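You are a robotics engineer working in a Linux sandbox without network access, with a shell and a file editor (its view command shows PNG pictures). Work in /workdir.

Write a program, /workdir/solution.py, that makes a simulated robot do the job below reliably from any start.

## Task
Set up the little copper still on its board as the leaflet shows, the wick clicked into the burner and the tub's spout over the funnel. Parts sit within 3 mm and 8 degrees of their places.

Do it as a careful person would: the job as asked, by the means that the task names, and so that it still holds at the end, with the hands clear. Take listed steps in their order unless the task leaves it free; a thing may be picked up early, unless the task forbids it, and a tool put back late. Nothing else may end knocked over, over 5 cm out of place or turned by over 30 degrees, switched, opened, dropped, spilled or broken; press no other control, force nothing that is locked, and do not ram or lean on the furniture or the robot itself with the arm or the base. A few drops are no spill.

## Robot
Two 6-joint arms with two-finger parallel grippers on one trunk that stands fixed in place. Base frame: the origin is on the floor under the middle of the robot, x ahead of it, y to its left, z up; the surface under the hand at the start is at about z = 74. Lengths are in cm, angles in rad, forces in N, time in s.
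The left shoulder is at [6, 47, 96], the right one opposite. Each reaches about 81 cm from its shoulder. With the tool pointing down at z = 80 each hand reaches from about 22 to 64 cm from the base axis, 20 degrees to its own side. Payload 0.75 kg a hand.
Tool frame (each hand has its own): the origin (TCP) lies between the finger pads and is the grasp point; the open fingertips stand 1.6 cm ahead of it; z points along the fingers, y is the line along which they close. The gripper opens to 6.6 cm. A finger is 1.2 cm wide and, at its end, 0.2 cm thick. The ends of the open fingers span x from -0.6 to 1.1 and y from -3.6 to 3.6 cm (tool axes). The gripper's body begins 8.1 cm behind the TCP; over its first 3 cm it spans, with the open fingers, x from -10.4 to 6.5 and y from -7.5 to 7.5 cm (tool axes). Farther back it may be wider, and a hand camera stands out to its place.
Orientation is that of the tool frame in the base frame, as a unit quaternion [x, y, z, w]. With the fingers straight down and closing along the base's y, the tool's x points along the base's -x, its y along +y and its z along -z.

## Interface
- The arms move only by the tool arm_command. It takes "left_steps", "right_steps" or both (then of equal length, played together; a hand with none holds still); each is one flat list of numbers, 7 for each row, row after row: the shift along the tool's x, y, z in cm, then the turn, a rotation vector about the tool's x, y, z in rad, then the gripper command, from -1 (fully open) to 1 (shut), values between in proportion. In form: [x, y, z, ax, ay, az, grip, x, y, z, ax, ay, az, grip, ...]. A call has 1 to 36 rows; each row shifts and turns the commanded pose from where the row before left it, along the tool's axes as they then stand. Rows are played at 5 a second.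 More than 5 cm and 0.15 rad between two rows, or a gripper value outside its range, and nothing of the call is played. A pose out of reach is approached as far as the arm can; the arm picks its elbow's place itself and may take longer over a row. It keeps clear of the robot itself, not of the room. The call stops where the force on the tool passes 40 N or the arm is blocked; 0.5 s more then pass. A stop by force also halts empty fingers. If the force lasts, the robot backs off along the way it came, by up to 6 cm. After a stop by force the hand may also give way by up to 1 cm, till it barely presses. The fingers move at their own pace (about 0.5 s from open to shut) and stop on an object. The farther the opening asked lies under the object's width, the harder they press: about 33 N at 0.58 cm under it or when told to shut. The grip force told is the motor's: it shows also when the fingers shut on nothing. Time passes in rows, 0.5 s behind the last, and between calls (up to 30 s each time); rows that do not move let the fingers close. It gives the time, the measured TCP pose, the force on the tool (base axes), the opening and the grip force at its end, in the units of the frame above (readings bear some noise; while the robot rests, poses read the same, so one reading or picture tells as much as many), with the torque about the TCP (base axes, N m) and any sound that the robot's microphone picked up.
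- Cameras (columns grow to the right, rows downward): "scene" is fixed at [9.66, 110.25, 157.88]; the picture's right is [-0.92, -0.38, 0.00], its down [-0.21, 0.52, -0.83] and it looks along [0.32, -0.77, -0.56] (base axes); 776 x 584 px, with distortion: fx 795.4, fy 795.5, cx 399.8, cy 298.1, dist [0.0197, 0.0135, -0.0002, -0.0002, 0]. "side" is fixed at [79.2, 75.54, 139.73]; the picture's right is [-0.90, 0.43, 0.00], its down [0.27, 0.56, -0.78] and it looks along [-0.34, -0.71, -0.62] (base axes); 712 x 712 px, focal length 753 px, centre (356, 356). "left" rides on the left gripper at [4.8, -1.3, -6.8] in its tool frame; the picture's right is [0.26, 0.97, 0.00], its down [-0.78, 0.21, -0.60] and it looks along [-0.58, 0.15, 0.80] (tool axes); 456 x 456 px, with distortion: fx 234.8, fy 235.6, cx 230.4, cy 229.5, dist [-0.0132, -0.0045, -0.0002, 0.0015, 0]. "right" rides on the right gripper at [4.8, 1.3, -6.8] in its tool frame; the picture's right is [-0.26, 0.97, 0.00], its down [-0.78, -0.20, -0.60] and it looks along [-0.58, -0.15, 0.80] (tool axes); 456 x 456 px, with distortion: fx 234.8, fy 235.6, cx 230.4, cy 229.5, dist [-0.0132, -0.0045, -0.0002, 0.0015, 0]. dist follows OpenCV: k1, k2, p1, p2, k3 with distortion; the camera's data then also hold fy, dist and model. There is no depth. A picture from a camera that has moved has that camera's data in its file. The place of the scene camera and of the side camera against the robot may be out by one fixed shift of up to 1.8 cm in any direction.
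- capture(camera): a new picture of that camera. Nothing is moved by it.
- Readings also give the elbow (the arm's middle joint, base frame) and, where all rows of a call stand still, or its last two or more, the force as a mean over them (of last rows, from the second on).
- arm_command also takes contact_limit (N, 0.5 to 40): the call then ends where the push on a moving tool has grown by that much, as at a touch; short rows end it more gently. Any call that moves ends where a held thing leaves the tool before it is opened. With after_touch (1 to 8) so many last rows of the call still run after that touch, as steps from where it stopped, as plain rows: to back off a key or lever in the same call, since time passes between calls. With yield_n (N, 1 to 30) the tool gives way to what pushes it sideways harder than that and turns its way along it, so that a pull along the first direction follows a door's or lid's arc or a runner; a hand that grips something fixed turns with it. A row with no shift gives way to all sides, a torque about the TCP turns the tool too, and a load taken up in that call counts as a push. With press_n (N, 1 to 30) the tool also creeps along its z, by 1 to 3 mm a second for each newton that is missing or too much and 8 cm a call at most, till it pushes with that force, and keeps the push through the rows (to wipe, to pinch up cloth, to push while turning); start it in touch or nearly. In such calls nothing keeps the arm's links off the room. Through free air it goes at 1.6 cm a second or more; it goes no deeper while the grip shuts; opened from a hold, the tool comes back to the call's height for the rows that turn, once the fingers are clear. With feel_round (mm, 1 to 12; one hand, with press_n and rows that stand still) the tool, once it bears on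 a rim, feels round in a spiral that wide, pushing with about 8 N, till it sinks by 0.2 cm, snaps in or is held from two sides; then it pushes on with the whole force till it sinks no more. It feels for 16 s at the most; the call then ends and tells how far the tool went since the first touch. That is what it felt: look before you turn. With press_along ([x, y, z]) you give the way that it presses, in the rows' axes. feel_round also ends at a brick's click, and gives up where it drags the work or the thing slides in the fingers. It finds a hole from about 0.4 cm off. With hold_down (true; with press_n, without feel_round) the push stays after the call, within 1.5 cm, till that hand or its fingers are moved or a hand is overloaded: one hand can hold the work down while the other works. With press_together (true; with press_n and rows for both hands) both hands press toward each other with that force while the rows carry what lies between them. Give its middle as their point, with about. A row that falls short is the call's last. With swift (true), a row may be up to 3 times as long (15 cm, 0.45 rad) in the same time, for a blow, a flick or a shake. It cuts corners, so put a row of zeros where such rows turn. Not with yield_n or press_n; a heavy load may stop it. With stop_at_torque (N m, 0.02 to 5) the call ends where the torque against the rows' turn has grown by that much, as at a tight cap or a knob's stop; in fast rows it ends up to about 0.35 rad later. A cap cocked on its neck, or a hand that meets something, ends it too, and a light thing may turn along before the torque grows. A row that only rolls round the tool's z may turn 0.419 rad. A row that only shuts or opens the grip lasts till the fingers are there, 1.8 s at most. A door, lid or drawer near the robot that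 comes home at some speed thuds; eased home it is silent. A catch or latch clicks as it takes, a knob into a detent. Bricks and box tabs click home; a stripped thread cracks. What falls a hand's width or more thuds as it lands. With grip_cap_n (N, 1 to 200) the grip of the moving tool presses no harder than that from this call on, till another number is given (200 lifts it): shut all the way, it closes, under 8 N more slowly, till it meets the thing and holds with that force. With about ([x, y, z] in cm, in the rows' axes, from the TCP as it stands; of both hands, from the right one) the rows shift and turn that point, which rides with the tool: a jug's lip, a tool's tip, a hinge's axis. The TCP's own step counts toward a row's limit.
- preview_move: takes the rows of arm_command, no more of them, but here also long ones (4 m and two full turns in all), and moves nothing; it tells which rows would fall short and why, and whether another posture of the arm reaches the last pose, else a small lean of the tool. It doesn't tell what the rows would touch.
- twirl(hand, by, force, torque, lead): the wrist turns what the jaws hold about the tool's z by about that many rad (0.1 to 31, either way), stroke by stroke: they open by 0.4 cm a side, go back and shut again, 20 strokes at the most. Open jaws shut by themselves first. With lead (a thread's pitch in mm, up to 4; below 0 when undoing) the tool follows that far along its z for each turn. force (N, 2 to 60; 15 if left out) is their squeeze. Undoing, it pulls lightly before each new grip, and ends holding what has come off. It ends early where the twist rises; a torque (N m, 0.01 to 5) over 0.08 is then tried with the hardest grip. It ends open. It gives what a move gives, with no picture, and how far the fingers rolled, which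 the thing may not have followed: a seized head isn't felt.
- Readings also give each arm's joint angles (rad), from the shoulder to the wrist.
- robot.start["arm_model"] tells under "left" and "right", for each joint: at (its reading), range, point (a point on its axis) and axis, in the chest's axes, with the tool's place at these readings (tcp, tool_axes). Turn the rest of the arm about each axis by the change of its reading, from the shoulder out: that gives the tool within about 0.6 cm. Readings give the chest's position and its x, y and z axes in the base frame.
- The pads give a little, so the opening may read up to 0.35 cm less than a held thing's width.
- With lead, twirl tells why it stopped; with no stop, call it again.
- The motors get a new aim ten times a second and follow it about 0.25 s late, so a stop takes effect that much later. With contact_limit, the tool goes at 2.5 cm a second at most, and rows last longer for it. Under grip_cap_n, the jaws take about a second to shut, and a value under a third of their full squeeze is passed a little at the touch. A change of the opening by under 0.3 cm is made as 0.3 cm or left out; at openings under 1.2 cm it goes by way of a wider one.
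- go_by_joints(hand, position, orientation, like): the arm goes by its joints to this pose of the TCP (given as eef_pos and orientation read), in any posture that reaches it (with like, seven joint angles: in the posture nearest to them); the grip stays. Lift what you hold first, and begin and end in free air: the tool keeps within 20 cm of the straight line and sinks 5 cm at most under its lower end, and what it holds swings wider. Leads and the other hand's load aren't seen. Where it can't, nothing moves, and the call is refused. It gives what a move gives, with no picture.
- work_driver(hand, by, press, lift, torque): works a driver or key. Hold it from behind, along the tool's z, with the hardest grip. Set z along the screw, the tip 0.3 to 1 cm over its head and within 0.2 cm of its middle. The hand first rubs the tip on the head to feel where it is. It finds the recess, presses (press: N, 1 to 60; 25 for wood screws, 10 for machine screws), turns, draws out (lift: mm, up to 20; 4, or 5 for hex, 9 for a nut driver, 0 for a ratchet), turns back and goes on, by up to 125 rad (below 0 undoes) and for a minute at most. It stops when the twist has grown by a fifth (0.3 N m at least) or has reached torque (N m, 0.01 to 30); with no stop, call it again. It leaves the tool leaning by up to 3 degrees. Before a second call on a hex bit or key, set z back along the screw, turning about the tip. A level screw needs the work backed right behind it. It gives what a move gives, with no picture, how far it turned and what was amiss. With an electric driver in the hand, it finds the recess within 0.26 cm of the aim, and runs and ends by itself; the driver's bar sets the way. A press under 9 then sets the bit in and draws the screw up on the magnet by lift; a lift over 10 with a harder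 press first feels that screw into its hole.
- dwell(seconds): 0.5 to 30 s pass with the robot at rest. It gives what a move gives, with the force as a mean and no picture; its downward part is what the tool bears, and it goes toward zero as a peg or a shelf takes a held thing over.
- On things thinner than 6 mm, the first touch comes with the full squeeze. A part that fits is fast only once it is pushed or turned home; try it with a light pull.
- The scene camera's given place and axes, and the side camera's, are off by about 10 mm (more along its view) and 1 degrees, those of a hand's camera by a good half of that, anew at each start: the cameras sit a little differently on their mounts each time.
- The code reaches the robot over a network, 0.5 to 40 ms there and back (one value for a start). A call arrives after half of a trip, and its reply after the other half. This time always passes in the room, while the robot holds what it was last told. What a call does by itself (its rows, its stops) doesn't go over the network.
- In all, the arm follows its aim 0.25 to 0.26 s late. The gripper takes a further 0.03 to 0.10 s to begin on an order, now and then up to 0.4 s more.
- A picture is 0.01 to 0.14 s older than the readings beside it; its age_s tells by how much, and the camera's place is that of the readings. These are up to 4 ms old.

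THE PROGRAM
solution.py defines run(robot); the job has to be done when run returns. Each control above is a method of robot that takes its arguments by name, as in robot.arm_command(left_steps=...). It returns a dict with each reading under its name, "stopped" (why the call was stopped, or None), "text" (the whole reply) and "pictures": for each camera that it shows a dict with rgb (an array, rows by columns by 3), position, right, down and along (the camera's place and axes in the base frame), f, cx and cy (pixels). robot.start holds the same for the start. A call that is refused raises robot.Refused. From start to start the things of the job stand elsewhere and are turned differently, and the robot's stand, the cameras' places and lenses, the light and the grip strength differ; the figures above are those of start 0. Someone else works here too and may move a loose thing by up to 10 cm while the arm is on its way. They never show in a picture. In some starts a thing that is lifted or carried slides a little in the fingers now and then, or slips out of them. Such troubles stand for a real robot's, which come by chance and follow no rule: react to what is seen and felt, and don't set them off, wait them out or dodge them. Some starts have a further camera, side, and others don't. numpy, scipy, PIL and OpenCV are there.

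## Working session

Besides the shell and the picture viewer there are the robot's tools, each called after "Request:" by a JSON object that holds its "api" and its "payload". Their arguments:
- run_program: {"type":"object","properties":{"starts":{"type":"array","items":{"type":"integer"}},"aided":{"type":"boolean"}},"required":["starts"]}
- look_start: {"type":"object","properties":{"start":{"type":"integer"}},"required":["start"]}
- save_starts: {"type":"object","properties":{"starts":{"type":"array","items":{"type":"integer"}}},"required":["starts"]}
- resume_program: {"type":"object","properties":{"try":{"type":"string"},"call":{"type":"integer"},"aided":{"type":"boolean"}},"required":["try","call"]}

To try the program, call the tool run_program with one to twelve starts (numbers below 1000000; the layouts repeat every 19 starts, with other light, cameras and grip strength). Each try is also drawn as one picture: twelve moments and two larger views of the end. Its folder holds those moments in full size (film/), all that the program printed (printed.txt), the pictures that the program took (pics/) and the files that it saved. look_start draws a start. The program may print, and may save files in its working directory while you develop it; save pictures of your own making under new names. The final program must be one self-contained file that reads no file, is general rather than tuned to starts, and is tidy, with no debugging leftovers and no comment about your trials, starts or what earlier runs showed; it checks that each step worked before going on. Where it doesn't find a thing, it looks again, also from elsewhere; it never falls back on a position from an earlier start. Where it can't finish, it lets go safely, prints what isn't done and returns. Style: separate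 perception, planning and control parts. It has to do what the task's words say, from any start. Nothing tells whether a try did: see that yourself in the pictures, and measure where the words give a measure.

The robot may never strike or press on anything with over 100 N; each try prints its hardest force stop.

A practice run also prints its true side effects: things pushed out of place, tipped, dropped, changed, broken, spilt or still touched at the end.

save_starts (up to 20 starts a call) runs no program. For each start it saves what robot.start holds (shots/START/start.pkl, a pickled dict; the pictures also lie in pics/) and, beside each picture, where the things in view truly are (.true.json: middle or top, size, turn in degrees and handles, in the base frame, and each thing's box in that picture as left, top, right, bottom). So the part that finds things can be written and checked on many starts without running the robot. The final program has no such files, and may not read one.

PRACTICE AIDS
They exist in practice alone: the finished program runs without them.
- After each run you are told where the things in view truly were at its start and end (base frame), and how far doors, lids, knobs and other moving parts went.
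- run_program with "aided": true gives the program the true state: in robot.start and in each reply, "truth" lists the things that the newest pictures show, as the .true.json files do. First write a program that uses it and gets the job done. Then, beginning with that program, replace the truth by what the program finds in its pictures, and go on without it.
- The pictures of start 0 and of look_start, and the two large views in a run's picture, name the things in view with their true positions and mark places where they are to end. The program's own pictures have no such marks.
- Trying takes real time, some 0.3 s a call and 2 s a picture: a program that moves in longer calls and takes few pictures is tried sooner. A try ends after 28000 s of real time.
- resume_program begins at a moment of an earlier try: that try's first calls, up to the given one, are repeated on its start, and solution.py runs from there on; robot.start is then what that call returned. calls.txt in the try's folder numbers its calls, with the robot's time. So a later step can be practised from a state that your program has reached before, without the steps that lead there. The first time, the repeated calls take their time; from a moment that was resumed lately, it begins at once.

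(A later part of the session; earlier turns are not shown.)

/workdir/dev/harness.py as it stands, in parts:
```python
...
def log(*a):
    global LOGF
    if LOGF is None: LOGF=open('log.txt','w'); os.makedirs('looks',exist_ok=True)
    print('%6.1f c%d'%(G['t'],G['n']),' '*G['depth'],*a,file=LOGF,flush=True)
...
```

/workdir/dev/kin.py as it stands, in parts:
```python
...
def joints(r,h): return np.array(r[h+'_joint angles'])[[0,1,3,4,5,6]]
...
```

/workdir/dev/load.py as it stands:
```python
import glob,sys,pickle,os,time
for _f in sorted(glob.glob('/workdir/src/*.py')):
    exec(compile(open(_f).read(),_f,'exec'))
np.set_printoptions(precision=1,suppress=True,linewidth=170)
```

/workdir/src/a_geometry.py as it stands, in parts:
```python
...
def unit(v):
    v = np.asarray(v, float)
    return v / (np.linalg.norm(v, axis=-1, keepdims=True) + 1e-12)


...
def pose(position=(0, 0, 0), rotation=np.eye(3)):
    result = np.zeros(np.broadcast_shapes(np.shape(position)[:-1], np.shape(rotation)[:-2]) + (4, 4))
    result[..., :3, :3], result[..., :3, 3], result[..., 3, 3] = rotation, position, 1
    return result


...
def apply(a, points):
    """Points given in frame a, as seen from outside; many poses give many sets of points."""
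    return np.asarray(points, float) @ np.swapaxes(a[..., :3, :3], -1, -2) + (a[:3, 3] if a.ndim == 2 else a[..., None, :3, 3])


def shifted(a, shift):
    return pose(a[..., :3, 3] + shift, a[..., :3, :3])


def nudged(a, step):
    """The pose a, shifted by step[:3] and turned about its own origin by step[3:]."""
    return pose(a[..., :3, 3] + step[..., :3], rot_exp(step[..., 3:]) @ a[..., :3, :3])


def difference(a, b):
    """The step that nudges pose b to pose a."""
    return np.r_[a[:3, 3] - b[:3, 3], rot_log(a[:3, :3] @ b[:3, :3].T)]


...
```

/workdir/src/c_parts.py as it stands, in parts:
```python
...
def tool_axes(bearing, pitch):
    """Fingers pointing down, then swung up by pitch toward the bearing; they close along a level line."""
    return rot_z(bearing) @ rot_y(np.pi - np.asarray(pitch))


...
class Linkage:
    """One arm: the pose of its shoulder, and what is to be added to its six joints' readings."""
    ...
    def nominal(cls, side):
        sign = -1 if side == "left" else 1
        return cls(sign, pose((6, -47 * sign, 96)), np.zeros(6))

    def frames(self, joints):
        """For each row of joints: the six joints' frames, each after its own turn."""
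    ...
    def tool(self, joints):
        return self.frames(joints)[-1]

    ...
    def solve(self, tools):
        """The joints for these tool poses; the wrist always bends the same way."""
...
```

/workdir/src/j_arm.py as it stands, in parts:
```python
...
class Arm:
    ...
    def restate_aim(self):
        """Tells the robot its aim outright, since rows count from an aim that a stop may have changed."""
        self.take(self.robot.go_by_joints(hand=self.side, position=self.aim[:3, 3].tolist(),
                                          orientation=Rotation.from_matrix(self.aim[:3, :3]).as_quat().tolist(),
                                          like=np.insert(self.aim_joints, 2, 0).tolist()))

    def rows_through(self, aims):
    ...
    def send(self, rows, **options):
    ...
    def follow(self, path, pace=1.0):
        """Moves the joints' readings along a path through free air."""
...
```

```bash
cd /workdir; cat > solution.py <<'EOF'
exec(open('/workdir/dev/harness.py').read())
@guarded
def run(robot):
    arm=Arm(robot,'left'); arm.restate_aim(); L=arm.linkage; R=[]
    def rec(tag): R.append((tag,arm.aim.copy(),arm.joints.copy(),np.array(arm.reply['left_eef_pos']),np.array(arm.reply['left_orientation']),arm.reply['time_s']))
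    arm.follow([L.solve(pose((45,15,92),tool_axes(-0.5,0.35)))]); rec('s')
    def go(tag,*steps):
        aims=[];a=arm.aim
        for s in steps: a=nudged(a,np.r_[s,np.zeros(6-len(s))]); aims.append(a)
        rows=arm.rows_through(aims)
        arm.send(rows); rec(tag)
    rad=unit((L.tool(arm.joints)[:3,3]-L.base[:3,3])*(1,1,0)); tan=np.cross(UP,rad)
    go('s',-2*UP+rad+tan*.5)
    for i in range(12): go('mono',(-UP+rad+tan)*.05)
    for i in range(14): go('rot',np.r_[0,0,0,tan*.003])
    for i in range(14): go('rotb',np.r_[0,0,0,-tan*.003])
    for i in range(10): go('rotr',np.r_[0,0,0,rad*.003])
    d=np.random.default_rng(1); back=2.6*UP-0.9*rad-.5*tan
    go('s',back,-back)
    for i in range(14): go('back',back+d.uniform(-.2,.2,3),np.zeros(3),-back)
    for i in range(14): go('back2',back+d.uniform(-.2,.2,3),np.zeros(3),-back*.8,-back*.2)
    for i in range(20): go('free',d.uniform(-.3,.3,3))
    pickle.dump((R,rad,tan),open('exp.pkl','wb'))
EOF
```

```text
(no output)
```

Request:
{"api": "run_program", "payload": {"starts": [7], "aided": true}}

```text
start 7: the program ran to its end; ended at 90 s after 102 calls; force stops 0; side effects: none; picture: runs/021_start7/film.png
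truly, at the start (base frame, cm): still board middle [50.0, 0.1, 75.5], turned -95.0 degrees; spirit burner middle [38.4, 46.4, 75.3], turned -92.0 degrees; iron trivet middle [34.8, 36.5, 77.1], turned -10.0 degrees; copper boiler middle [53.0, 36.0, 78.4], turned -90.0 degrees; mash sieve middle [68.1, 30.0, 75.6], turned 128.0 degrees; copper helmet middle [51.6, 49.9, 77.3], turned -77.0 degrees; oak pillar middle [30.0, -21.3, 78.3], turned -102.0 degrees; cooling tub middle [48.3, -29.0, 77.9], turned -179.0 degrees; copper coil middle [32.8, -39.5, 78.2], turned -111.0 degrees; swan neck pipe middle [32.0, 0.7, 79.5], turned -98.0 degrees; dial thermometer middle [60.9, 20.6, 75.7], turned -152.0 degrees; blue flask middle [37.5, -27.2, 76.8], turned 107.0 degrees; small funnel middle [37.2, -20.0, 75.5], turned -107.0 degrees; wick plug middle [37.9, 27.0, 75.0], turned 93.0 degrees; pipe holder middle [32.4, 3.7, 76.5], turned -98.0 degrees
truly, at the end (base frame, cm): still board middle [50.0, 0.1, 75.5], turned -95.0 degrees; spirit burner middle [38.4, 46.4, 75.3], turned -92.0 degrees; iron trivet middle [34.8, 36.5, 77.1], turned -10.0 degrees; copper boiler middle [53.0, 36.0, 78.4], turned -90.0 degrees; mash sieve middle [68.1, 30.0, 75.6], turned 128.0 degrees; copper helmet middle [51.6, 49.9, 77.3], turned -77.0 degrees; oak pillar middle [30.0, -21.3, 78.3], turned -102.0 degrees; cooling tub middle [48.3, -29.0, 77.9], turned -179.0 degrees; copper coil middle [32.8, -39.5, 78.2], turned -111.0 degrees; swan neck pipe middle [32.0, 0.7, 79.5], turned -98.0 degrees; dial thermometer middle [60.9, 20.6, 75.7], turned -152.0 degrees; blue flask middle [37.5, -27.2, 76.8], turned 107.0 degrees; small funnel middle [37.2, -20.0, 75.5], turned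 -107.0 degrees; wick plug middle [37.9, 27.0, 75.0], turned 93.0 degrees; pipe holder middle [32.4, 3.7, 76.5], turned -98.0 degrees; leaflet middle [77.0, 0.4, 87.3], turned -94.0 degrees
```

```bash
cd /workdir; cat > /tmp/e.py <<'EOF'
exec(open('/workdir/dev/load.py').read())
np.set_printoptions(precision=1,suppress=True,linewidth=200,formatter={'float':lambda x:'%6.1f'%x})
R,rad,tan=pickle.load(open(f'runs/{sys.argv[1]}/exp.pkl','rb')); L=Linkage.nominal('left'); A=np.array([rad,tan,UP])
for tag,aim,q,p,o,t in R:
    d=difference(pose(p,Rotation.from_quat(o).as_matrix()),aim)
    print('%5s %5.1f'%(tag,t),'aim',10*A@(aim[:3,3]-R[1][1][:3,3]),'pos-aim',10*A@d[:3],1e3*A@d[3:],'q-aim',1e3*(q-L.solve(aim)))
EOF
python /tmp/e.py 021_start7
```

```text
    s   2.3 aim [ -10.0   -5.0   20.0] pos-aim [  -1.4   -1.4   -1.6] [  -5.5   10.2    6.2] q-aim [   2.3    2.5    0.8    2.7    6.5    6.6]
    s   3.0 aim [   0.0    0.0    0.0] pos-aim [  -5.4    0.3   -7.3] [  -2.0   18.3    3.1] q-aim [   0.1    3.9   16.9    1.0    1.0    2.1]
 mono   3.8 aim [   0.5    0.5   -0.5] pos-aim [  -5.4   -0.6   -7.6] [  -2.0   18.3    3.1] q-aim [   1.3    3.6   16.7    0.5   -0.5    3.5]
 mono   4.5 aim [   1.1    1.0   -1.0] pos-aim [  -5.0   -0.1   -7.3] [  -0.2   19.2    3.5] q-aim [   0.4    4.3   15.6    0.0    0.0    1.9]
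 mono   5.2 aim [   1.6    1.5   -1.6] pos-aim [  -5.2   -0.4   -7.3] [  -0.2   19.2    3.5] q-aim [   1.6    4.0   17.5   -0.5   -1.4    3.2]
 mono   6.0 aim [   2.1    2.0   -2.1] pos-aim [  -5.6   -1.1   -7.2] [  -0.2   19.2    3.5] q-aim [   2.7    3.7   17.3   -0.9   -0.9    4.6]
 mono   6.7 aim [   2.6    2.5   -2.6] pos-aim [  -5.6   -0.6   -6.9] [   0.1   19.3    1.6] q-aim [   1.9    2.4   17.2   -1.4   -0.4    4.0]
 mono   7.5 aim [   3.2    3.1   -3.1] pos-aim [  -5.9   -1.1   -6.8] [   0.1   19.3    1.6] q-aim [   3.0    2.1   17.1   -1.9    0.1    5.4]
 mono   8.2 aim [   3.7    3.6   -3.6] pos-aim [  -5.8   -0.6   -6.8] [   1.9   20.2    1.9] q-aim [   1.2    1.8   18.0   -2.4   -0.4    2.8]
 mono   8.9 aim [   4.2    4.1   -4.2] pos-aim [  -4.9   -0.7   -6.7] [   0.9   17.5    1.6] q-aim [   2.3    4.4   13.9   -2.9    0.1    4.2]
 mono   9.7 aim [   4.8    4.6   -4.7] pos-aim [  -5.0   -1.5   -7.0] [   2.7   18.4    2.0] q-aim [   3.4    4.1   15.9   -3.4    0.6    5.5]
 mono  10.4 aim [   5.3    5.1   -5.2] pos-aim [  -5.1   -0.8   -8.0] [   1.9   20.2    1.9] q-aim [   2.6    4.8   16.8   -3.8   -0.9    5.9]
 mono  11.1 aim [   5.8    5.6   -5.7] pos-aim [  -5.4   -1.3   -7.3] [   1.9   20.2    1.9] q-aim [   3.7    2.5   16.8   -4.3   -0.4    7.3]
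 mono  11.8 aim [   6.3    6.1   -6.3] pos-aim [  -5.4   -0.9   -7.3] [   1.9   20.2    1.9] q-aim [   2.8    4.1   16.7   -2.8    0.0    4.7]
  rot  12.6 aim [   6.3    6.1   -6.3] pos-aim [  -5.2   -0.8   -7.2] [   2.7   15.4    2.0] q-aim [   2.8    2.7   18.8   -3.3   -4.6    5.3]
  rot  13.3 aim [   6.3    6.1   -6.3] pos-aim [  -3.4   -0.8   -7.1] [  -0.6   19.5    1.7] q-aim [   0.8   10.3    5.9    1.3    4.7    0.9]
  rot  14.1 aim [   6.3    6.1   -6.3] pos-aim [  -2.8   -0.8   -7.0] [  -1.3   14.0   -0.5] q-aim [   0.8    8.8    9.1    0.9   -3.9    1.5]
  rot  14.8 aim [   6.3    6.1   -6.3] pos-aim [  -3.6   -0.3   -7.0] [   1.5   14.5    0.1] q-aim [   0.8    7.4   12.2   -2.5   -1.6    2.1]
  rot  15.5 aim [   6.3    6.1   -6.3] pos-aim [  -3.4   -0.3   -7.0] [   1.8   11.6   -1.8] q-aim [   0.8    5.9   13.3   -2.9   -6.3    2.7]
  rot  16.3 aim [   6.3    6.1   -6.3] pos-aim [  -4.1   -0.6   -6.9] [   0.1   16.9   -1.3] q-aim [   0.8    5.5   11.5   -0.3    0.1   -0.7]
  rot  17.0 aim [   6.3    6.1   -6.3] pos-aim [  -4.0   -0.6   -6.9] [   0.1   13.9   -1.3] q-aim [   0.8    4.0   14.6    1.3   -4.6   -0.1]
  rot  17.7 aim [   6.3    6.1   -6.3] pos-aim [  -3.7   -0.5   -6.8] [   0.1   10.9   -1.3] q-aim [   0.8    4.5   15.8    0.9   -7.2    0.4]
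  rot  18.5 aim [   6.3    6.1   -6.3] pos-aim [  -3.6   -0.7   -6.6] [  -3.3   15.1   -1.6] q-aim [   0.9    7.1    8.9    3.5    0.1   -4.0]
  rot  19.2 aim [   6.3    6.1   -6.3] pos-aim [  -3.4   -0.6   -6.5] [  -3.3   12.1   -1.6] q-aim [   0.9    5.6   12.1    3.1   -4.6   -3.4]
  rot  19.9 aim [   6.3    6.1   -6.3] pos-aim [  -3.6   -0.3   -6.1] [  -0.5   12.5   -1.0] q-aim [   0.9    5.1   13.3   -0.2   -2.2   -2.9]
  rot  20.7 aim [   6.3    6.1   -6.3] pos-aim [  -3.5   -0.3   -6.1] [  -0.5    9.5   -1.0] q-aim [   0.9    3.6   16.4   -0.6   -6.9   -2.3]
  rot  21.4 aim [   6.3    6.1   -6.3] pos-aim [  -3.9   -0.8   -7.1] [  -1.7   15.1   -4.3] q-aim [  -0.1    6.0   14.6    2.0   -4.5   -4.7]
  rot  22.1 aim [   6.3    6.1   -6.3] pos-aim [  -3.8   -0.7   -7.0] [  -1.7   12.1   -4.3] q-aim [  -0.1    4.5   17.8    1.7   -9.2   -4.2]
 rotb  22.9 aim [   6.3    6.1   -6.3] pos-aim [  -3.7   -0.7   -6.9] [  -1.1   13.1   -2.4] q-aim [  -0.1    6.0   12.6    2.0   -3.5   -4.7]
 rotb  23.6 aim [   6.3    6.1   -6.3] pos-aim [  -3.6   -0.7   -6.9] [  -1.1   16.1   -2.4] q-aim [  -0.1    7.6    9.4    2.4    1.1   -5.3]
 rotb  24.3 aim [   6.3    6.1   -6.3] pos-aim [  -3.5   -0.6   -6.9] [  -1.1   19.1   -2.4] q-aim [  -0.1    9.1    6.3    2.8    5.8   -5.9]
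 rotb  25.1 aim [   6.3    6.1   -6.3] pos-aim [  -3.4   -0.6   -6.8] [  -1.1   22.1   -2.4] q-aim [  -0.1   10.6    3.1    3.1   10.4   -6.4]
 rotb  25.8 aim [   6.3    6.1   -6.3] pos-aim [  -1.8   -0.6   -7.1] [  -1.2   16.0   -3.2] q-aim [  -0.1   12.1    1.9    3.5    3.1   -9.0]
 rotb  26.5 aim [   6.3    6.1   -6.3] pos-aim [  -1.9   -0.6   -7.3] [  -1.2   19.0   -3.2] q-aim [  -0.2   13.5   -0.2    3.9    6.8   -9.6]
 rotb  27.3 aim [   6.3    6.1   -6.3] pos-aim [  -2.0   -0.6   -7.5] [  -1.2   22.0   -3.2] q-aim [  -0.2   15.0   -3.4    4.3   11.4  -10.1]
 rotb  28.0 aim [   6.3    6.1   -6.3] pos-aim [  -2.5   -0.5   -9.5] [  -5.0   21.4    2.4] q-aim [  -0.2   16.5    0.5    4.7    3.1   -0.7]
 rotb  28.7 aim [   6.3    6.1   -6.3] pos-aim [  -2.5   -0.4   -9.6] [  -5.0   24.4    2.4] q-aim [  -0.2   17.9   -0.7    5.1    7.7   -1.3]
 rotb  29.5 aim [   6.3    6.1   -6.3] pos-aim [  -2.6   -0.5   -9.8] [  -5.0   27.4    2.4] q-aim [  -0.2   19.4   -3.8    5.5   12.4   -1.9]
 rotb  30.2 aim [   6.3    6.1   -6.3] pos-aim [  -2.7    0.4  -11.7] [  -0.8   25.5    4.4] q-aim [  -0.2   20.8    2.1   -1.1    5.1    1.5]
 rotb  30.9 aim [   6.3    6.1   -6.3] pos-aim [  -2.8    0.4  -11.7] [  -0.9   28.5    4.4] q-aim [  -0.2   22.3   -1.1   -0.7    9.7    2.9]
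 rotb  31.7 aim [   6.3    6.1   -6.3] pos-aim [  -2.8    0.4  -11.8] [  -0.9   31.5    4.4] q-aim [  -0.2   23.7   -4.2   -0.3   14.4    2.3]
 rotb  32.7 aim [   6.3    6.1   -6.3] pos-aim [  -3.3    0.1  -14.6] [   1.6   30.9    0.2] q-aim [  -0.2   25.1    4.7    0.2    0.0   -2.3]
 rotr  33.4 aim [   6.3    6.1   -6.3] pos-aim [  -3.5   -0.2  -14.6] [  -2.6   30.4   -3.9] q-aim [  -1.4   25.1    4.7    6.7    1.9   -8.7]
 rotr  34.2 aim [   6.3    6.1   -6.3] pos-aim [  -3.5    0.8  -14.5] [  -1.2   30.3   -3.1] q-aim [  -2.7   25.0    4.6    4.2    1.8   -9.0]
 rotr  34.9 aim [   6.3    6.1   -6.3] pos-aim [  -3.5    0.7  -14.5] [  -4.5   30.1   -1.1] q-aim [  -3.9   25.0    4.6    8.8    1.6  -12.4]
 rotr  35.6 aim [   6.3    6.1   -6.3] pos-aim [  -3.4    0.6  -14.3] [  -4.6   29.3   -2.6] q-aim [  -2.1   24.9    4.5    6.3    1.5   -8.7]
 rotr  36.4 aim [   6.3    6.1   -6.3] pos-aim [  -3.3    0.7  -14.2] [  -0.8   28.1    0.6] q-aim [  -1.4   24.8    4.5    3.8    1.3   -5.1]
 rotr  37.1 aim [   6.3    6.1   -6.3] pos-aim [  -3.3    0.7  -14.2] [  -3.8   28.1    0.6] q-aim [  -2.6   24.7    4.4    7.4    1.1   -8.4]
 rotr  37.8 aim [   6.3    6.1   -6.3] pos-aim [  -3.3    0.8  -14.0] [  -2.1   28.1   -0.5] q-aim [  -1.9   24.6    4.4    4.9    1.0   -4.7]
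 rotr  38.6 aim [   6.3    6.1   -6.3] pos-aim [  -3.2    0.8  -14.0] [  -5.1   28.1   -0.5] q-aim [  -3.1   24.6    4.3    9.4   -1.2   -8.1]
 rotr  39.3 aim [   6.3    6.1   -6.3] pos-aim [  -3.1    0.8  -13.8] [  -4.0   27.8    2.2] q-aim [  -3.4   24.5    4.3    4.9   -1.5   -4.4]
 rotr  40.0 aim [   6.3    6.1   -6.3] pos-aim [  -3.1    0.8  -13.7] [  -7.0   27.8    2.3] q-aim [  -4.6   24.4    4.3    9.5   -1.7   -7.7]
    s  41.0 aim [   6.3    6.1   -6.3] pos-aim [  -3.9   -1.7   -4.5] [  -1.9   16.8    2.1] q-aim [   2.4    3.4    8.3    2.5    7.3    1.3]
 back  42.1 aim [   5.2    7.6   -7.7] pos-aim [  -2.8   -1.5   -3.6] [  -3.2   14.0    3.7] q-aim [   2.6    2.8    5.6    1.8    6.9    6.1]
 back  43.2 aim [   7.1    8.1   -8.0] pos-aim [  -4.9   -1.5   -5.4] [  -2.2   16.6    4.0] q-aim [   1.9    1.7   14.5    0.9    2.3    6.2]
 back  44.4 aim [   8.3    8.7   -7.8] pos-aim [  -5.3   -1.2   -6.7] [  -0.3   21.9    4.6] q-aim [   3.1    5.2   12.0   -0.1    6.4    6.3]
 back  45.5 aim [   6.2    8.3   -7.7] pos-aim [  -2.0   -1.8   -3.7] [  -1.8   12.1    1.4] q-aim [   4.2    4.9    1.4    0.9    6.2    4.4]
 back  46.6 aim [   4.9    8.8   -8.5] pos-aim [  -2.6   -2.0   -3.4] [  -2.3   12.2    3.8] q-aim [   3.2    2.6    4.8    1.0    4.2    6.8]
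 back  47.8 aim [   5.7    7.5   -8.9] pos-aim [  -3.9   -1.8   -4.4] [  -1.4   14.8    4.1] q-aim [   4.5    3.6    8.4    2.2    5.3    5.4]
 back  48.9 aim [   5.4    6.0   -7.9] pos-aim [  -3.8   -2.1   -4.2] [  -2.9   14.2    1.8] q-aim [   4.1    2.0    8.1    1.5    6.7    4.6]
 back  50.0 aim [   4.7    5.4   -5.9] pos-aim [  -4.0   -1.8   -5.1] [  -1.4   16.7   -0.3] q-aim [   4.8    4.6    7.6    1.5    5.4    3.7]
 back  51.2 aim [   5.6    7.3   -5.8] pos-aim [  -4.8   -1.2   -7.2] [  -1.8   21.2    2.4] q-aim [   4.0    6.3   12.2   -0.7    3.7    6.5]
 back  52.3 aim [   5.8    5.6   -3.8] pos-aim [  -5.2   -1.5   -6.7] [  -0.3   21.9    4.6] q-aim [   3.3    4.5   11.5    0.2    6.8    3.9]
 back  53.5 aim [   6.8    4.5   -3.4] pos-aim [  -4.8   -0.7   -6.5] [  -0.3   21.9    4.6] q-aim [   0.8    4.0   10.3    0.9    6.2    3.4]
 back  54.6 aim [   7.3    5.5   -1.7] pos-aim [  -5.0   -1.0   -7.5] [   0.0   22.0    2.7] q-aim [   3.2    6.7   12.5   -0.9    4.8    5.5]
 back  55.7 aim [   5.9    4.4   -1.9] pos-aim [  -3.0   -1.5   -3.9] [  -2.7   13.9    1.3] q-aim [   2.7    3.8    5.9    0.6    5.9    3.8]
 back  56.9 aim [   4.2    3.8   -0.4] pos-aim [  -3.1   -0.7   -4.6] [  -1.4   14.8    4.1] q-aim [   1.1    4.0    5.4    1.2    7.1    3.9]
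back2  58.2 aim [   5.0    3.3    0.9] pos-aim [  -4.1   -1.3   -5.5] [  -0.1   17.6    2.5] q-aim [   2.1    3.1   11.7    1.0    4.5    3.7]
back2  59.5 aim [   5.1    3.4    1.9] pos-aim [  -4.8   -0.5   -6.5] [  -0.9   19.4    2.4] q-aim [   0.3    4.3   11.4    0.5    3.7    2.4]
back2  60.9 aim [   3.2    3.5    2.6] pos-aim [  -2.0   -0.4   -4.0] [  -1.3   10.1    3.3] q-aim [   0.5    4.1    4.8    0.7    3.5    2.3]
back2  62.2 aim [   4.8    3.2    3.8] pos-aim [  -5.1   -1.1   -6.5] [  -0.9   19.4    2.4] q-aim [   2.0    2.6   14.8    0.0    3.9    3.0]
back2  63.5 aim [   4.9    1.2    5.2] pos-aim [  -5.3   -1.5   -6.4] [  -1.8   21.2    2.4] q-aim [   2.4    2.2   13.4    1.5    5.3    3.1]
back2  64.9 aim [   5.1    3.3    5.1] pos-aim [  -5.0   -1.8   -6.4] [  -0.9   19.4    2.4] q-aim [   3.1    3.5   14.1   -0.5    3.9    5.8]
back2  66.2 aim [   5.7    1.2    5.7] pos-aim [  -5.1   -1.8   -7.3] [  -1.8   21.2    2.4] q-aim [   4.5    5.5   13.0    1.1    5.4    5.8]
back2  67.5 aim [   5.5    2.8    4.8] pos-aim [  -3.5   -1.2   -5.1] [  -0.5   13.1    4.1] q-aim [   2.1    3.0   10.7   -0.1    1.6    4.7]
back2  68.9 aim [   4.2    2.5    6.1] pos-aim [  -2.5   -1.5   -4.9] [  -0.5   13.1    4.1] q-aim [   3.4    5.5    6.1    0.1    4.6    4.0]
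back2  70.2 aim [   6.5    2.7    6.0] pos-aim [  -5.1   -1.6   -7.2] [   0.0   22.0    2.7] q-aim [   3.8    5.5   12.4   -0.6    5.4    5.3]
back2  71.5 aim [   7.9    3.4    6.4] pos-aim [  -5.0   -1.5   -6.7] [   0.0   22.0    2.7] q-aim [   3.6    4.6   11.2   -1.9    6.8    6.2]
back2  72.9 aim [   6.0    2.8    8.1] pos-aim [  -2.6   -0.7   -4.7] [   2.0   13.9    0.2] q-aim [   2.1    5.7    4.1   -1.4    5.6    1.6]
back2  74.2 aim [   6.1    4.8    8.8] pos-aim [  -2.6   -0.9   -5.2] [  -0.9   14.7    1.7] q-aim [   1.6    6.5    5.1    0.5    4.4    1.4]
back2  75.5 aim [   4.6    5.0    7.6] pos-aim [  -1.5   -0.6   -4.5] [  -0.1   12.9    1.7] q-aim [   1.9    8.5   -0.9    1.1    5.4    0.7]
 free  76.3 aim [   7.8    4.2    9.5] pos-aim [  -3.9    0.4   -7.4] [  -0.9   14.7    1.7] q-aim [  -1.7    6.0   13.2    0.3   -3.4    0.9]
 free  77.0 aim [   6.7    2.3    8.4] pos-aim [  -2.3    1.0   -6.3] [  -0.9   14.7    1.7] q-aim [  -1.9    9.9    4.3    2.8    1.2   -3.3]
 free  77.7 aim [   8.8    1.5    7.8] pos-aim [  -4.7    1.0   -8.0] [  -0.9   19.4    2.4] q-aim [  -1.6    5.5   14.1    3.2   -1.5   -2.9]
 free  78.5 aim [   7.5   -1.5    7.4] pos-aim [  -2.8    1.0   -7.1] [  -1.9   16.8    2.1] q-aim [  -3.2   10.8    5.9    4.6    1.4   -4.7]
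 free  79.2 aim [   5.2   -2.4    6.7] pos-aim [  -1.4    0.7   -8.3] [  -0.9   19.4    2.4] q-aim [  -2.4   16.9   -1.5    2.3    4.5   -5.6]
 free  79.9 aim [   5.6   -0.9    6.2] pos-aim [  -2.3   -0.6   -8.5] [   0.0   22.0    2.7] q-aim [   1.0   15.1    1.8    0.9    3.4    0.5]
 free  80.7 aim [   6.8    1.1    8.1] pos-aim [  -3.9   -1.2  -10.5] [   0.6   22.4   -1.1] q-aim [   2.5   14.1   10.5   -2.0    0.4    0.4]
 free  81.4 aim [   6.0    0.7    6.3] pos-aim [  -2.8   -0.8   -8.7] [   0.6   22.4   -1.1] q-aim [   1.5   14.3    3.4   -0.7    7.0   -2.0]
 free  82.1 aim [   9.2    1.4    4.8] pos-aim [  -5.6   -1.2   -7.9] [   0.6   22.4   -1.1] q-aim [   3.1    4.5   17.6   -1.7    2.9    0.4]
 free  82.9 aim [   8.1   -1.4    6.4] pos-aim [  -4.0    0.5   -8.8] [  -1.5   21.4    0.4] q-aim [  -1.1    9.6   10.9    0.7   -0.3   -3.8]
 free  83.6 aim [  10.4   -2.4    5.6] pos-aim [  -4.1    0.7   -7.4] [  -1.4   16.7   -0.3] q-aim [  -2.0    6.4   12.6    1.2   -3.0   -3.7]
 free  84.3 aim [   9.5   -1.9    5.4] pos-aim [  -2.9    0.2   -7.2] [   0.4   17.5    0.1] q-aim [  -1.1    9.0    7.3    1.1    1.8   -3.1]
 free  85.1 aim [   8.6   -0.0    6.7] pos-aim [  -2.1   -1.7   -8.7] [   0.4   17.5    0.1] q-aim [   3.0   13.6    4.7   -0.9    0.4    2.4]
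 free  85.8 aim [   8.2   -0.8    6.0] pos-aim [  -1.7   -0.7   -8.0] [   0.4   17.5    0.1] q-aim [   1.3   13.9    1.4    0.2    3.1   -0.3]
 free  86.5 aim [   7.5   -3.6    4.7] pos-aim [  -1.5    1.2   -7.3] [  -0.9   19.4    2.4] q-aim [  -3.0   14.0   -1.3    3.5    4.8   -4.9]
 free  87.3 aim [   7.4   -5.2    5.2] pos-aim [  -1.5    0.4   -8.3] [  -0.9   19.4    2.4] q-aim [  -1.4   14.7   -0.9    3.9    3.2   -1.9]
 free  88.0 aim [   8.6   -2.1    6.9] pos-aim [  -2.8   -1.6  -10.1] [  -0.1   19.5   -1.9] q-aim [   4.5   15.8    9.1   -0.0   -0.8    2.0]
 free  88.7 aim [   9.5   -0.6    9.4] pos-aim [  -4.2   -1.3  -11.9] [   2.9   23.1   -3.2] q-aim [   3.7   16.4   13.1   -2.5   -3.9    2.4]
 free  89.5 aim [  10.4    0.1    6.9] pos-aim [  -4.7   -0.6   -9.1] [   2.4   23.2   -0.8] q-aim [   2.4   10.5   12.9   -1.6    2.4    0.6]
 free  90.2 aim [  11.4   -1.2    4.7] pos-aim [  -4.7    0.6   -7.5] [   0.8   22.1   -1.6] q-aim [  -0.5    5.2   11.3    0.2    4.9   -3.7]
```

```bash
cd /workdir; cat > /tmp/q.py <<'EOF'
exec(open('/workdir/dev/load.py').read())
L=Linkage.nominal('left'); D=[]
for run in ('020_start7','020_start8','020_start14','020_start9'):
    J=[r for r in pickle.load(open(f'runs/{run}/joints.pkl','rb')) if r[0]=='left' and r[1]=='pic']
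    D+=[(r[3],r[4]) for r in J]
A=np.array([d[0] for d in D]); Q=np.array([d[1] for d in D]); T=L.tool(A); print(len(A))
R=Rotation.from_matrix(T[:,:3,:3])
def score(name,R2,P=None):
    A2=L.solve(pose(T[:,:3,3] if P is None else P,R2.as_matrix())); off=Q-A2; dq=np.diff(Q,axis=0); out=[]
    for j in range(6):
        m=(np.abs(dq[:,j])>.003); s=np.sign(dq[m,j]); o=off[1:][m,j]
        out.append(np.mean([np.median(np.abs(o[s==k]-np.median(o[s==k])))*1480 for k in (1,-1)]))
    print('%-18s'%name,np.round(out,1))
score('none',R)
rq=lambda x,s: np.round(x/s)*s
for s in (.005,.01,.02):
    score('rotvec %g'%s,Rotation.from_rotvec(rq(R.as_rotvec(),s)))
    score('quat %g'%s,Rotation.from_quat(rq(R.as_quat(),s)))
    for e in ('xyz','XYZ','ZYZ'): score('euler %s %g'%(e,s),Rotation.from_euler(e,rq(R.as_euler(e),s)))
for s in (.5,1): score('deg %g'%s,Rotation.from_euler('xyz',rq(R.as_euler('xyz'),s*DEG)))
score('pos .1',R,rq(T[:,:3,3],.1))
EOF
python /tmp/q.py
```

```text
351
none               [2.  9.2 4.6 4.4 5.1 5. ]
rotvec 0.005       [1.9 9.8 4.5 5.5 5.4 4.9]
quat 0.005         [2.8 9.1 5.2 6.9 6.5 9.2]
euler xyz 0.005    [1.7 9.  5.1 5.9 5.9 6.2]
euler XYZ 0.005    [1.9 9.2 4.7 5.2 5.5 5.8]
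euler ZYZ 0.005    [1.9 8.9 4.5 4.8 6.  6. ]
rotvec 0.01        [2.4 9.1 5.1 6.6 7.2 7. ]
quat 0.01          [ 3.1  9.8  7.6 12.4 11.6 13.8]
euler xyz 0.01     [2.6 9.  4.4 7.4 7.1 8.3]
euler XYZ 0.01     [2.2 9.7 5.1 5.9 7.3 6.6]
euler ZYZ 0.01     [1.9 9.2 4.7 5.3 7.3 7.5]
rotvec 0.02        [ 3.2 10.4  7.2 11.3 10.6 11.9]
quat 0.02          [ 5.  12.1 13.8 17.  20.3 25. ]
euler xyz 0.02     [ 3.2 10.3  7.1 12.8 10.  15.2]
euler XYZ 0.02     [ 2.9  9.2  6.9 11.  11.9 10.9]
euler ZYZ 0.02     [ 2.3  8.9  6.2  7.4  9.4 13.1]
deg 0.5            [2.4 9.3 5.2 6.2 6.3 8. ]
deg 1              [ 4.   9.2  6.2 11.1 10.2 12.2]
pos .1             [2.4 9.  4.3 4.5 5.1 5.1]
```

```bash
cd /workdir; cat > solution.py <<'EOF'
exec(open('/workdir/dev/harness.py').read())
@guarded
def run(robot):
    arm=Arm(robot,'left'); arm.restate_aim(); L=arm.linkage; R=[]; d=np.random.default_rng(1)
    def now(): return pose(arm.reply['left_eef_pos'],L.tool(arm.joints)[:3,:3])
    TIP=np.array([0,0,4.])
    def tip(): return apply(now(),TIP)
    def send(*aims): arm.send(arm.rows_through(aims))
    for P,b,p in (((45,12,92),-0.5,0.35),((53,0,100),-0.9,0.5),((42,22,90),0.6,0.3)):
        arm.follow([L.solve(pose(np.add(P,(0,0,3)),tool_axes(b,p)))]); arm.follow([L.solve(pose(P,tool_axes(b,p)))])
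        log('pose check',difference(now(),L.tool(arm.joints))[:3])
        q=arm.aim_joints; way=np.array([1,0,np.sign((L.solve(shifted(arm.aim,-.3*UP))-q)[2]),0,0,0]); log('descent',1e3*(L.solve(shifted(arm.aim,-.3*UP))-q))
        wrist=lambda q:L.frames(q)[4][:3,3]
        for mode in ('a','b'):
          for i in range(4):
            goal=tip()+np.r_[d.uniform(-.25,.25,2),0]; errs=[]
            for k in range(4):
                e=goal-tip(); e[2]=0; q=arm.aim_joints
                target=shifted(arm.aim,e)
                back=wrist(q-way*np.array([.014,0,.028,0,0,0]))-wrist(q)
                if mode=='a': send(shifted(target,back),shifted(target,back),target)
                else: send(shifted(target,back),shifted(target,back),shifted(target,back*.3),target,target)
                errs.append(10*(tip()-goal))
            t0=tip(); send(shifted(arm.aim,-.25*UP),shifted(arm.aim,-.5*UP)); 
            log(mode,' '.join(str(e.round(1)) for e in errs),'down',(10*(tip()-t0)).round(1))
EOF
```

```text
(no output)
```

Request:
{"api": "run_program", "payload": {"starts": [7,8], "aided": true}}

```text
start 7: the program ran to its end; ended at 160 s after 127 calls; force stops 0; side effects: none; picture: runs/022_start7/film.png
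truly, at the start (base frame, cm): still board middle [50.0, 0.1, 75.5], turned -95.0 degrees; spirit burner middle [38.4, 46.4, 75.3], turned -92.0 degrees; iron trivet middle [34.8, 36.5, 77.1], turned -10.0 degrees; copper boiler middle [53.0, 36.0, 78.4], turned -90.0 degrees; mash sieve middle [68.1, 30.0, 75.6], turned 128.0 degrees; copper helmet middle [51.6, 49.9, 77.3], turned -77.0 degrees; oak pillar middle [30.0, -21.3, 78.3], turned -102.0 degrees; cooling tub middle [48.3, -29.0, 77.9], turned -179.0 degrees; copper coil middle [32.8, -39.5, 78.2], turned -111.0 degrees; swan neck pipe middle [32.0, 0.7, 79.5], turned -98.0 degrees; dial thermometer middle [60.9, 20.6, 75.7], turned -152.0 degrees; blue flask middle [37.5, -27.2, 76.8], turned 107.0 degrees; small funnel middle [37.2, -20.0, 75.5], turned -107.0 degrees; wick plug middle [37.9, 27.0, 75.0], turned 93.0 degrees; pipe holder middle [32.4, 3.7, 76.5], turned -98.0 degrees
truly, at the end (base frame, cm): still board middle [50.0, 0.1, 75.5], turned -95.0 degrees; spirit burner middle [38.4, 46.4, 75.3], turned -92.0 degrees; iron trivet middle [34.8, 36.5, 77.1], turned -10.0 degrees; copper boiler middle [53.0, 36.0, 78.4], turned -90.0 degrees; mash sieve middle [68.1, 30.0, 75.6], turned 128.0 degrees; copper helmet middle [51.6, 49.9, 77.3], turned -77.0 degrees; oak pillar middle [30.0, -21.3, 78.3], turned -102.0 degrees; cooling tub middle [48.3, -29.0, 77.9], turned -179.0 degrees; copper coil middle [32.8, -39.5, 78.2], turned -111.0 degrees; swan neck pipe middle [32.0, 0.7, 79.5], turned -98.0 degrees; dial thermometer middle [60.9, 20.6, 75.7], turned -152.0 degrees; blue flask middle [37.5, -27.2, 76.8], turned 107.0 degrees; small funnel middle [37.2, -20.0, 75.5], turned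 -107.0 degrees; wick plug middle [37.9, 27.0, 75.0], turned 93.0 degrees; pipe holder middle [32.4, 3.7, 76.5], turned -98.0 degrees; leaflet middle [77.0, 0.4, 87.3], turned -94.0 degrees

start 8: the program ran to its end; ended at 163 s after 127 calls; force stops 0; side effects: none; picture: runs/022_start8/film.png
truly, at the start (base frame, cm): still board middle [44.8, 2.6, 75.5], turned -89.0 degrees; spirit burner middle [29.1, 44.2, 75.3], turned 96.0 degrees; iron trivet middle [36.3, 30.1, 77.1], turned -164.0 degrees; copper boiler middle [52.3, 27.3, 78.4], turned -87.0 degrees; mash sieve middle [41.2, 56.8, 75.6], turned -174.0 degrees; copper helmet middle [54.6, 40.4, 77.3], turned 9.0 degrees; oak pillar middle [41.9, -23.8, 78.3], turned -32.0 degrees; cooling tub middle [57.5, -8.0, 77.9], turned -87.0 degrees; copper coil middle [48.6, -40.4, 78.2], turned 103.0 degrees; swan neck pipe middle [33.6, 0.2, 79.5], turned -89.0 degrees; dial thermometer middle [45.4, 46.5, 75.7], turned 18.0 degrees; blue flask middle [60.0, -25.5, 76.8], turned -42.0 degrees; small funnel middle [41.7, -31.6, 75.5], turned -136.0 degrees; wick plug middle [31.6, 19.6, 75.9], turned 134.0 degrees; pipe holder middle [33.5, 3.3, 76.5], turned -89.0 degrees; leaflet middle [75.5, 6.9, 87.3], turned -92.0 degrees
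truly, at the end (base frame, cm): still board middle [44.8, 2.6, 75.5], turned -89.0 degrees; spirit burner middle [29.1, 44.2, 75.3], turned 96.0 degrees; iron trivet middle [36.3, 30.1, 77.1], turned -164.0 degrees; copper boiler middle [52.3, 27.3, 78.4], turned -87.0 degrees; mash sieve middle [41.2, 56.8, 75.6], turned -174.0 degrees; copper helmet middle [54.6, 40.4, 77.3], turned 9.0 degrees; oak pillar middle [41.9, -23.8, 78.3], turned -32.0 degrees; cooling tub middle [57.5, -8.0, 77.9], turned -87.0 degrees; copper coil middle [48.6, -40.4, 78.2], turned 103.0 degrees; swan neck pipe middle [33.6, 0.2, 79.5], turned -89.0 degrees; dial thermometer middle [45.4, 46.5, 75.7], turned 18.0 degrees; blue flask middle [60.0, -25.5, 76.8], turned -42.0 degrees; small funnel middle [41.7, -31.6, 75.5], turned -136.0 degrees; wick plug middle [31.6, 19.6, 75.9], turned 134.0 degrees; pipe holder middle [33.5, 3.3, 76.5], turned -89.0 degrees; leaflet middle [75.5, 6.9, 87.3], turned -92.0 degrees
```

```bash
cd /workdir; cat runs/022_start7/log.txt runs/022_start8/log.txt
```

```text
   3.2 c3  pose check [-0.02 -0.04  0.03]
   3.2 c3  descent [ 0.    3.5   4.97 -0.83 -8.42  1.31]
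   8.6 c8  a [ 0.9  1.1 -3.3] [ 0.2  0.  -2.8] [-0.4 -0.2 -3.5] [ 0.2 -0.1 -2.9] down [-0.2 -0.6 -1.9]
  14.1 c13  a [-1.7  1.9 -6.6] [ 1.1 -0.5 -2.5] [ 0.2  0.1 -4.2] [-0.4 -0.1 -4.3] down [ 0.3 -1.1 -1.4]
  19.6 c18  a [ 0.5  0.9 -0.1] [-0.3 -0.1  0. ] [-0.1 -0.6  0.6] [0.7 0.3 0.3] down [-0.3 -0.5 -3.1]
  25.0 c23  a [ 0.2  0.7 -0.9] [-0.1 -0.1 -0.7] [-0.3 -0.1 -1.1] [-0.  -0.6 -0.7] down [-0.5  0.3 -5. ]
  32.1 c28  b [ 0.9 -0.  -0.6] [-0.9  0.1 -2.3] [ 0.4  0.6 -1.7] [ 0.2 -0.4 -1.4] down [-0.1 -0.1 -3.4]
  39.2 c33  b [ 0.6 -0.2  0.1] [-0.4  0.2 -1.7] [-0.2 -0.2 -1. ] [ 0.6 -0.1 -0.9] down [-0.3  0.1 -4.1]
  46.2 c38  b [-0.4  0.5 -2.5] [-0.   0.2 -2.1] [ 0.5 -0.9 -1. ] [-0.4  0.4 -2.8] down [-0.4 -0.2 -2.5]
  53.3 c43  b [ 0.2  0.4 -1.1] [-0.1 -0.  -1.2] [ 0.6 -0.4 -0.2] [-0.6  0.4 -2.3] down [-0.3 -0.9 -2.6]
  56.0 c45  pose check [0.03 0.01 0.08]
  56.0 c45  descent [  0.   -33.14  76.23   0.63 -42.99  -3.01]
  61.6 c50  a [ 0.9 -0.9 -8.7] [ -0.1   0.2 -29.4] [ -0.5  -0.4 -20.2] [  0.6   0.1 -16.7] down [  0.4  -0.4 -15.2]
  67.0 c55  a [-0.8  0.   0.3] [-0.   0.2  3.6] [0.1 0.4 8.5] [-0.4 -0.7 10.2] down [  0.1   0.3 -16.8]
  72.5 c60  a [-0.1 -0.1 11.6] [ 0.8  0.3 19.6] [ 0.  -0.9 21.5] [-0.5  0.4  8.3] down [ -0.5   0.5 -14.1]
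  78.0 c65  a [0.7 0.1 5.3] [0.1 0.2 3.1] [-0.9 -0.1  1.7] [ 0.7 -0.6  8.1] down [  0.1   0.1 -10.3]
  85.0 c70  b [0.3 0.1 7.3] [-0.2  0.5  5.6] [ 0.  -0.2  8.7] [0.1 0.1 9.6] down [ -0.6   0.7 -13.4]
  92.2 c75  b [ 0.4 -0.2  4.5] [ 0.2 -0.2  4.8] [-1.1 -0.3  1.3] [ 0.2 -0.5  7.7] down [ 0.4 -0.3 -8.9]
  99.3 c80  b [-0.8  1.5 -7.6] [ 0.7 -0.7  5.3] [0.4 0.  0.5] [-0.3 -0.   0.3] down [ -0.8   0.6 -10.6]
 106.3 c85  b [ 0.7 -0.3  7.7] [0.2 0.1 5.5] [-0.6  0.2  3.1] [1.1 0.  7.4] down [-0.9  0.5 -9.2]
 110.2 c87  pose check [ 0.03 -0.02  0.04]
 110.2 c87  descent [ 0.    4.44  4.22 -1.63 -8.17  3.3 ]
 115.7 c92  a [-0.2  0.8 -1.7] [ 0.5 -0.1 -0.3] [ 0.2 -0.2 -0.5] [-0.3 -0.  -1.7] down [-0.3 -0.1 -4.3]
 121.2 c97  a [-0.   1.  -1.5] [ 0.7 -0.1 -0. ] [-0.   0.1 -0.9] [-1.   0.2 -1. ] down [ 0.4 -0.8 -3. ]
 126.6 c102  a [ 0.4  0.4 -2.3] [ 0.3 -0.8 -2.2] [-0.7  1.  -3.1] [ 0.8 -0.4 -1.6] down [-0.3 -0.2 -4. ]
 132.1 c107  a [-0.3  0.5 -0.5] [ 0.1 -0.4 -0.2] [-0.2  0.7 -0.8] [ 0.1 -0.  -0.5] down [ 0.4 -0.9 -4.4]
 139.2 c112  b [-0.1  0.3 -1.1] [-0.1 -0.2 -0.7] [-0.7  0.7 -1.6] [ 0.2  0.  -0.6] down [-0.  -1.2 -3.7]
 146.2 c117  b [ 1.1  0.4 -0.8] [-0.3  0.1 -2. ] [-0.1  0.2 -2.2] [ 0.   0.2 -2.3] down [-0.  -0.9 -3.3]
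 153.3 c122  b [-0.5  0.7 -0.6] [ 0.   0.1 -1. ] [ 0.8 -0.5 -0.5] [-0.9  0.7 -2.6] down [ 0.3 -1.1 -2.6]
 160.4 c127  b [ 0.4  0.4 -0.5] [-0.1  0.  -0.9] [-0.4 -0.  -1.3] [ 0.   0.3 -0.9] down [ 0.  -0.5 -3.7]
 160.4 c127  END real 80 cpu 1
   3.4 c3  pose check [ 0.01 -0.02  0.02]
   3.4 c3  descent [ 0.    3.5   4.97 -0.83 -8.42  1.3 ]
   8.9 c8  a [ 1.8  2.4 -3.1] [ 0.2 -0.  -2.5] [-0.1  0.1 -3.1] [-0.1  0.5 -3.3] down [ 0.2 -0.5 -2.3]
  14.5 c13  a [-0.2  0.2 -4.2] [ 0.2  0.1 -4.1] [-0.4  0.8 -5.6] [ 0.5 -0.1 -3.7] down [ 0.6 -1.  -1.5]
  20.0 c18  a [-0.6 -0.2 -0.9] [ 0.4  0.8 -1.1] [-0.5  0.2 -1.6] [ 1.2 -1.1  0.1] down [-0.9 -0.2 -5. ]
  25.6 c23  a [ 0.1  1.3 -0.8] [-0.1 -0.9 -0. ] [ 0.2 -0.5 -0.6] [ 0.1  0.7 -2. ] down [-0.3 -0.1 -4.3]
  32.7 c28  b [ 0.6 -0.3  0.1] [-0.6  0.7 -1.9] [ 0.4 -0.7  0.1] [-0.3  0.7 -1.9] down [ 0.7 -1.1 -2.1]
  39.8 c33  b [-0.2  0.2 -0.3] [ 0.1  0.7 -0.8] [-0.  -0.1 -0.8] [ 0.2 -0.3 -0.8] down [-0.3 -0.  -4.6]
  47.0 c38  b [ 0.1  0.3 -2.5] [-0.5 -0.1 -2.5] [ 0.5  0.7 -2.6] [-0.1 -0.4 -2. ] down [ 0.2 -0.5 -2.5]
  54.1 c43  b [-0.   0.8 -1.9] [-0.4 -0.4 -1.6] [ 0.1  0.3 -1.2] [ 0.2 -1.3 -0.7] down [-0.1  0.1 -4.3]
  56.9 c45  pose check [-0.   -0.03  0.01]
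  56.9 c45  descent [  0.   -31.51  72.95   0.61 -41.34  -2.9 ]
  62.5 c50  a [ -0.7   0.2 -12.8] [-0.2 -0.2  0.3] [ 0.1 -0.7 -0.4] [ 0.3  0.5 -0.7] down [ -0.3  -0.4 -22.5]
  68.0 c55  a [-0.   0.7 -0.3] [ 0.1 -0.4 10.2] [0.4 0.1 7.7] [-0.6  0.1  3.4] down [ 0.2  0.2 -8. ]
  74.0 c60  a [ 1.5 -0.2 24.5] [-0.8 -0.3  8.9] [-1.2  0.5  3.8] [ 0.6 -0.6 21.3] down [ -0.5   0.2 -19.1]
  79.8 c65  a [ 0.1  0.8 -3.9] [-0.4  0.2 -4.3] [0.3 0.1 6. ] [ 0.8 -0.7  5.6] down [ -0.4  -0.1 -11.2]
  86.9 c70  b [-0.3 -0.5  6.9] [ 0.6  0.1 10.2] [-1.   0.4 -0.8] [0.2 0.1 8.4] down [ -0.3   0.1 -12.4]
  94.0 c75  b [ 0.6 -0.8  8.7] [-0.4  0.6  0.2] [ 0.5 -0.4  6. ] [ 0.1 -0.6  6.3] down [ -0.6   0.8 -12.3]
 101.2 c80  b [-0.4  0.4 -5.5] [ 0.2  0.2 -2.5] [-0.3 -0.  -2. ] [ 0.2  0.2 -1.8] down [-0.5  0.3 -8. ]
 108.3 c85  b [ 1.4 -0.2 10.2] [-0.5  0.1  2.6] [-0.1 -0.4  6.6] [ 0.5 -0.3  6.9] down [-0.8  0.4 -9.5]
 112.3 c87  pose check [-0.03 -0.01  0.  ]
 112.3 c87  descent [ 0.    4.35  4.3  -1.6  -8.16  3.29]
 117.9 c92  a [-0.7  0.6 -2.7] [ 1.  -0.5 -1.2] [-0.8  1.5 -3.9] [ 1.1 -1.7 -0.8] down [-0.9  0.5 -5.8]
 123.4 c97  a [-0.3  0.4 -2.2] [ 0.4 -0.3 -1.1] [-0.4  0.  -1.8] [ 0.6  0.2 -1.6] down [-0.6 -0.8 -3.8]
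 128.9 c102  a [-0.5  0.6 -2.5] [ 0.7  0.3 -1.5] [ 0.3  0.1 -1.8] [-0.2 -0.2 -1.9] down [-0.1 -0.7 -3.4]
 134.5 c107  a [ 0.4  0.7 -0.2] [ 0.2 -0.2  0.1] [-0.6  0.8 -0.9] [ 0.3 -0.1 -0.4] down [-0.1 -0.9 -4.2]
 141.6 c112  b [ 0.1  0.8 -1.1] [ 0.5 -1.1  0.1] [-0.5  1.2 -2. ] [ 0.1 -0.9 -0.4] down [-0.6 -0.  -4.4]
 148.8 c117  b [ 0.5  0.8 -1.1] [-0.1 -0.3 -1.5] [ 0.  -0.2 -1.4] [-0.4  0.8 -2.2] down [ 0.4 -0.9 -3.5]
 155.9 c122  b [-0.1  0.6 -0.7] [-0.2 -0.  -0.2] [ 0.3  0.3 -0.3] [ 0.   0.  -0.4] down [ 0.4 -1.1 -4.2]
 163.1 c127  b [-1.   1.  -2.1] [ 0.6 -1.1 -1.1] [-0.8  1.5 -3.4] [ 1.2 -1.  -0.9] down [-0.4 -0.7 -4.3]
 163.1 c127  END real 82 cpu 1
```

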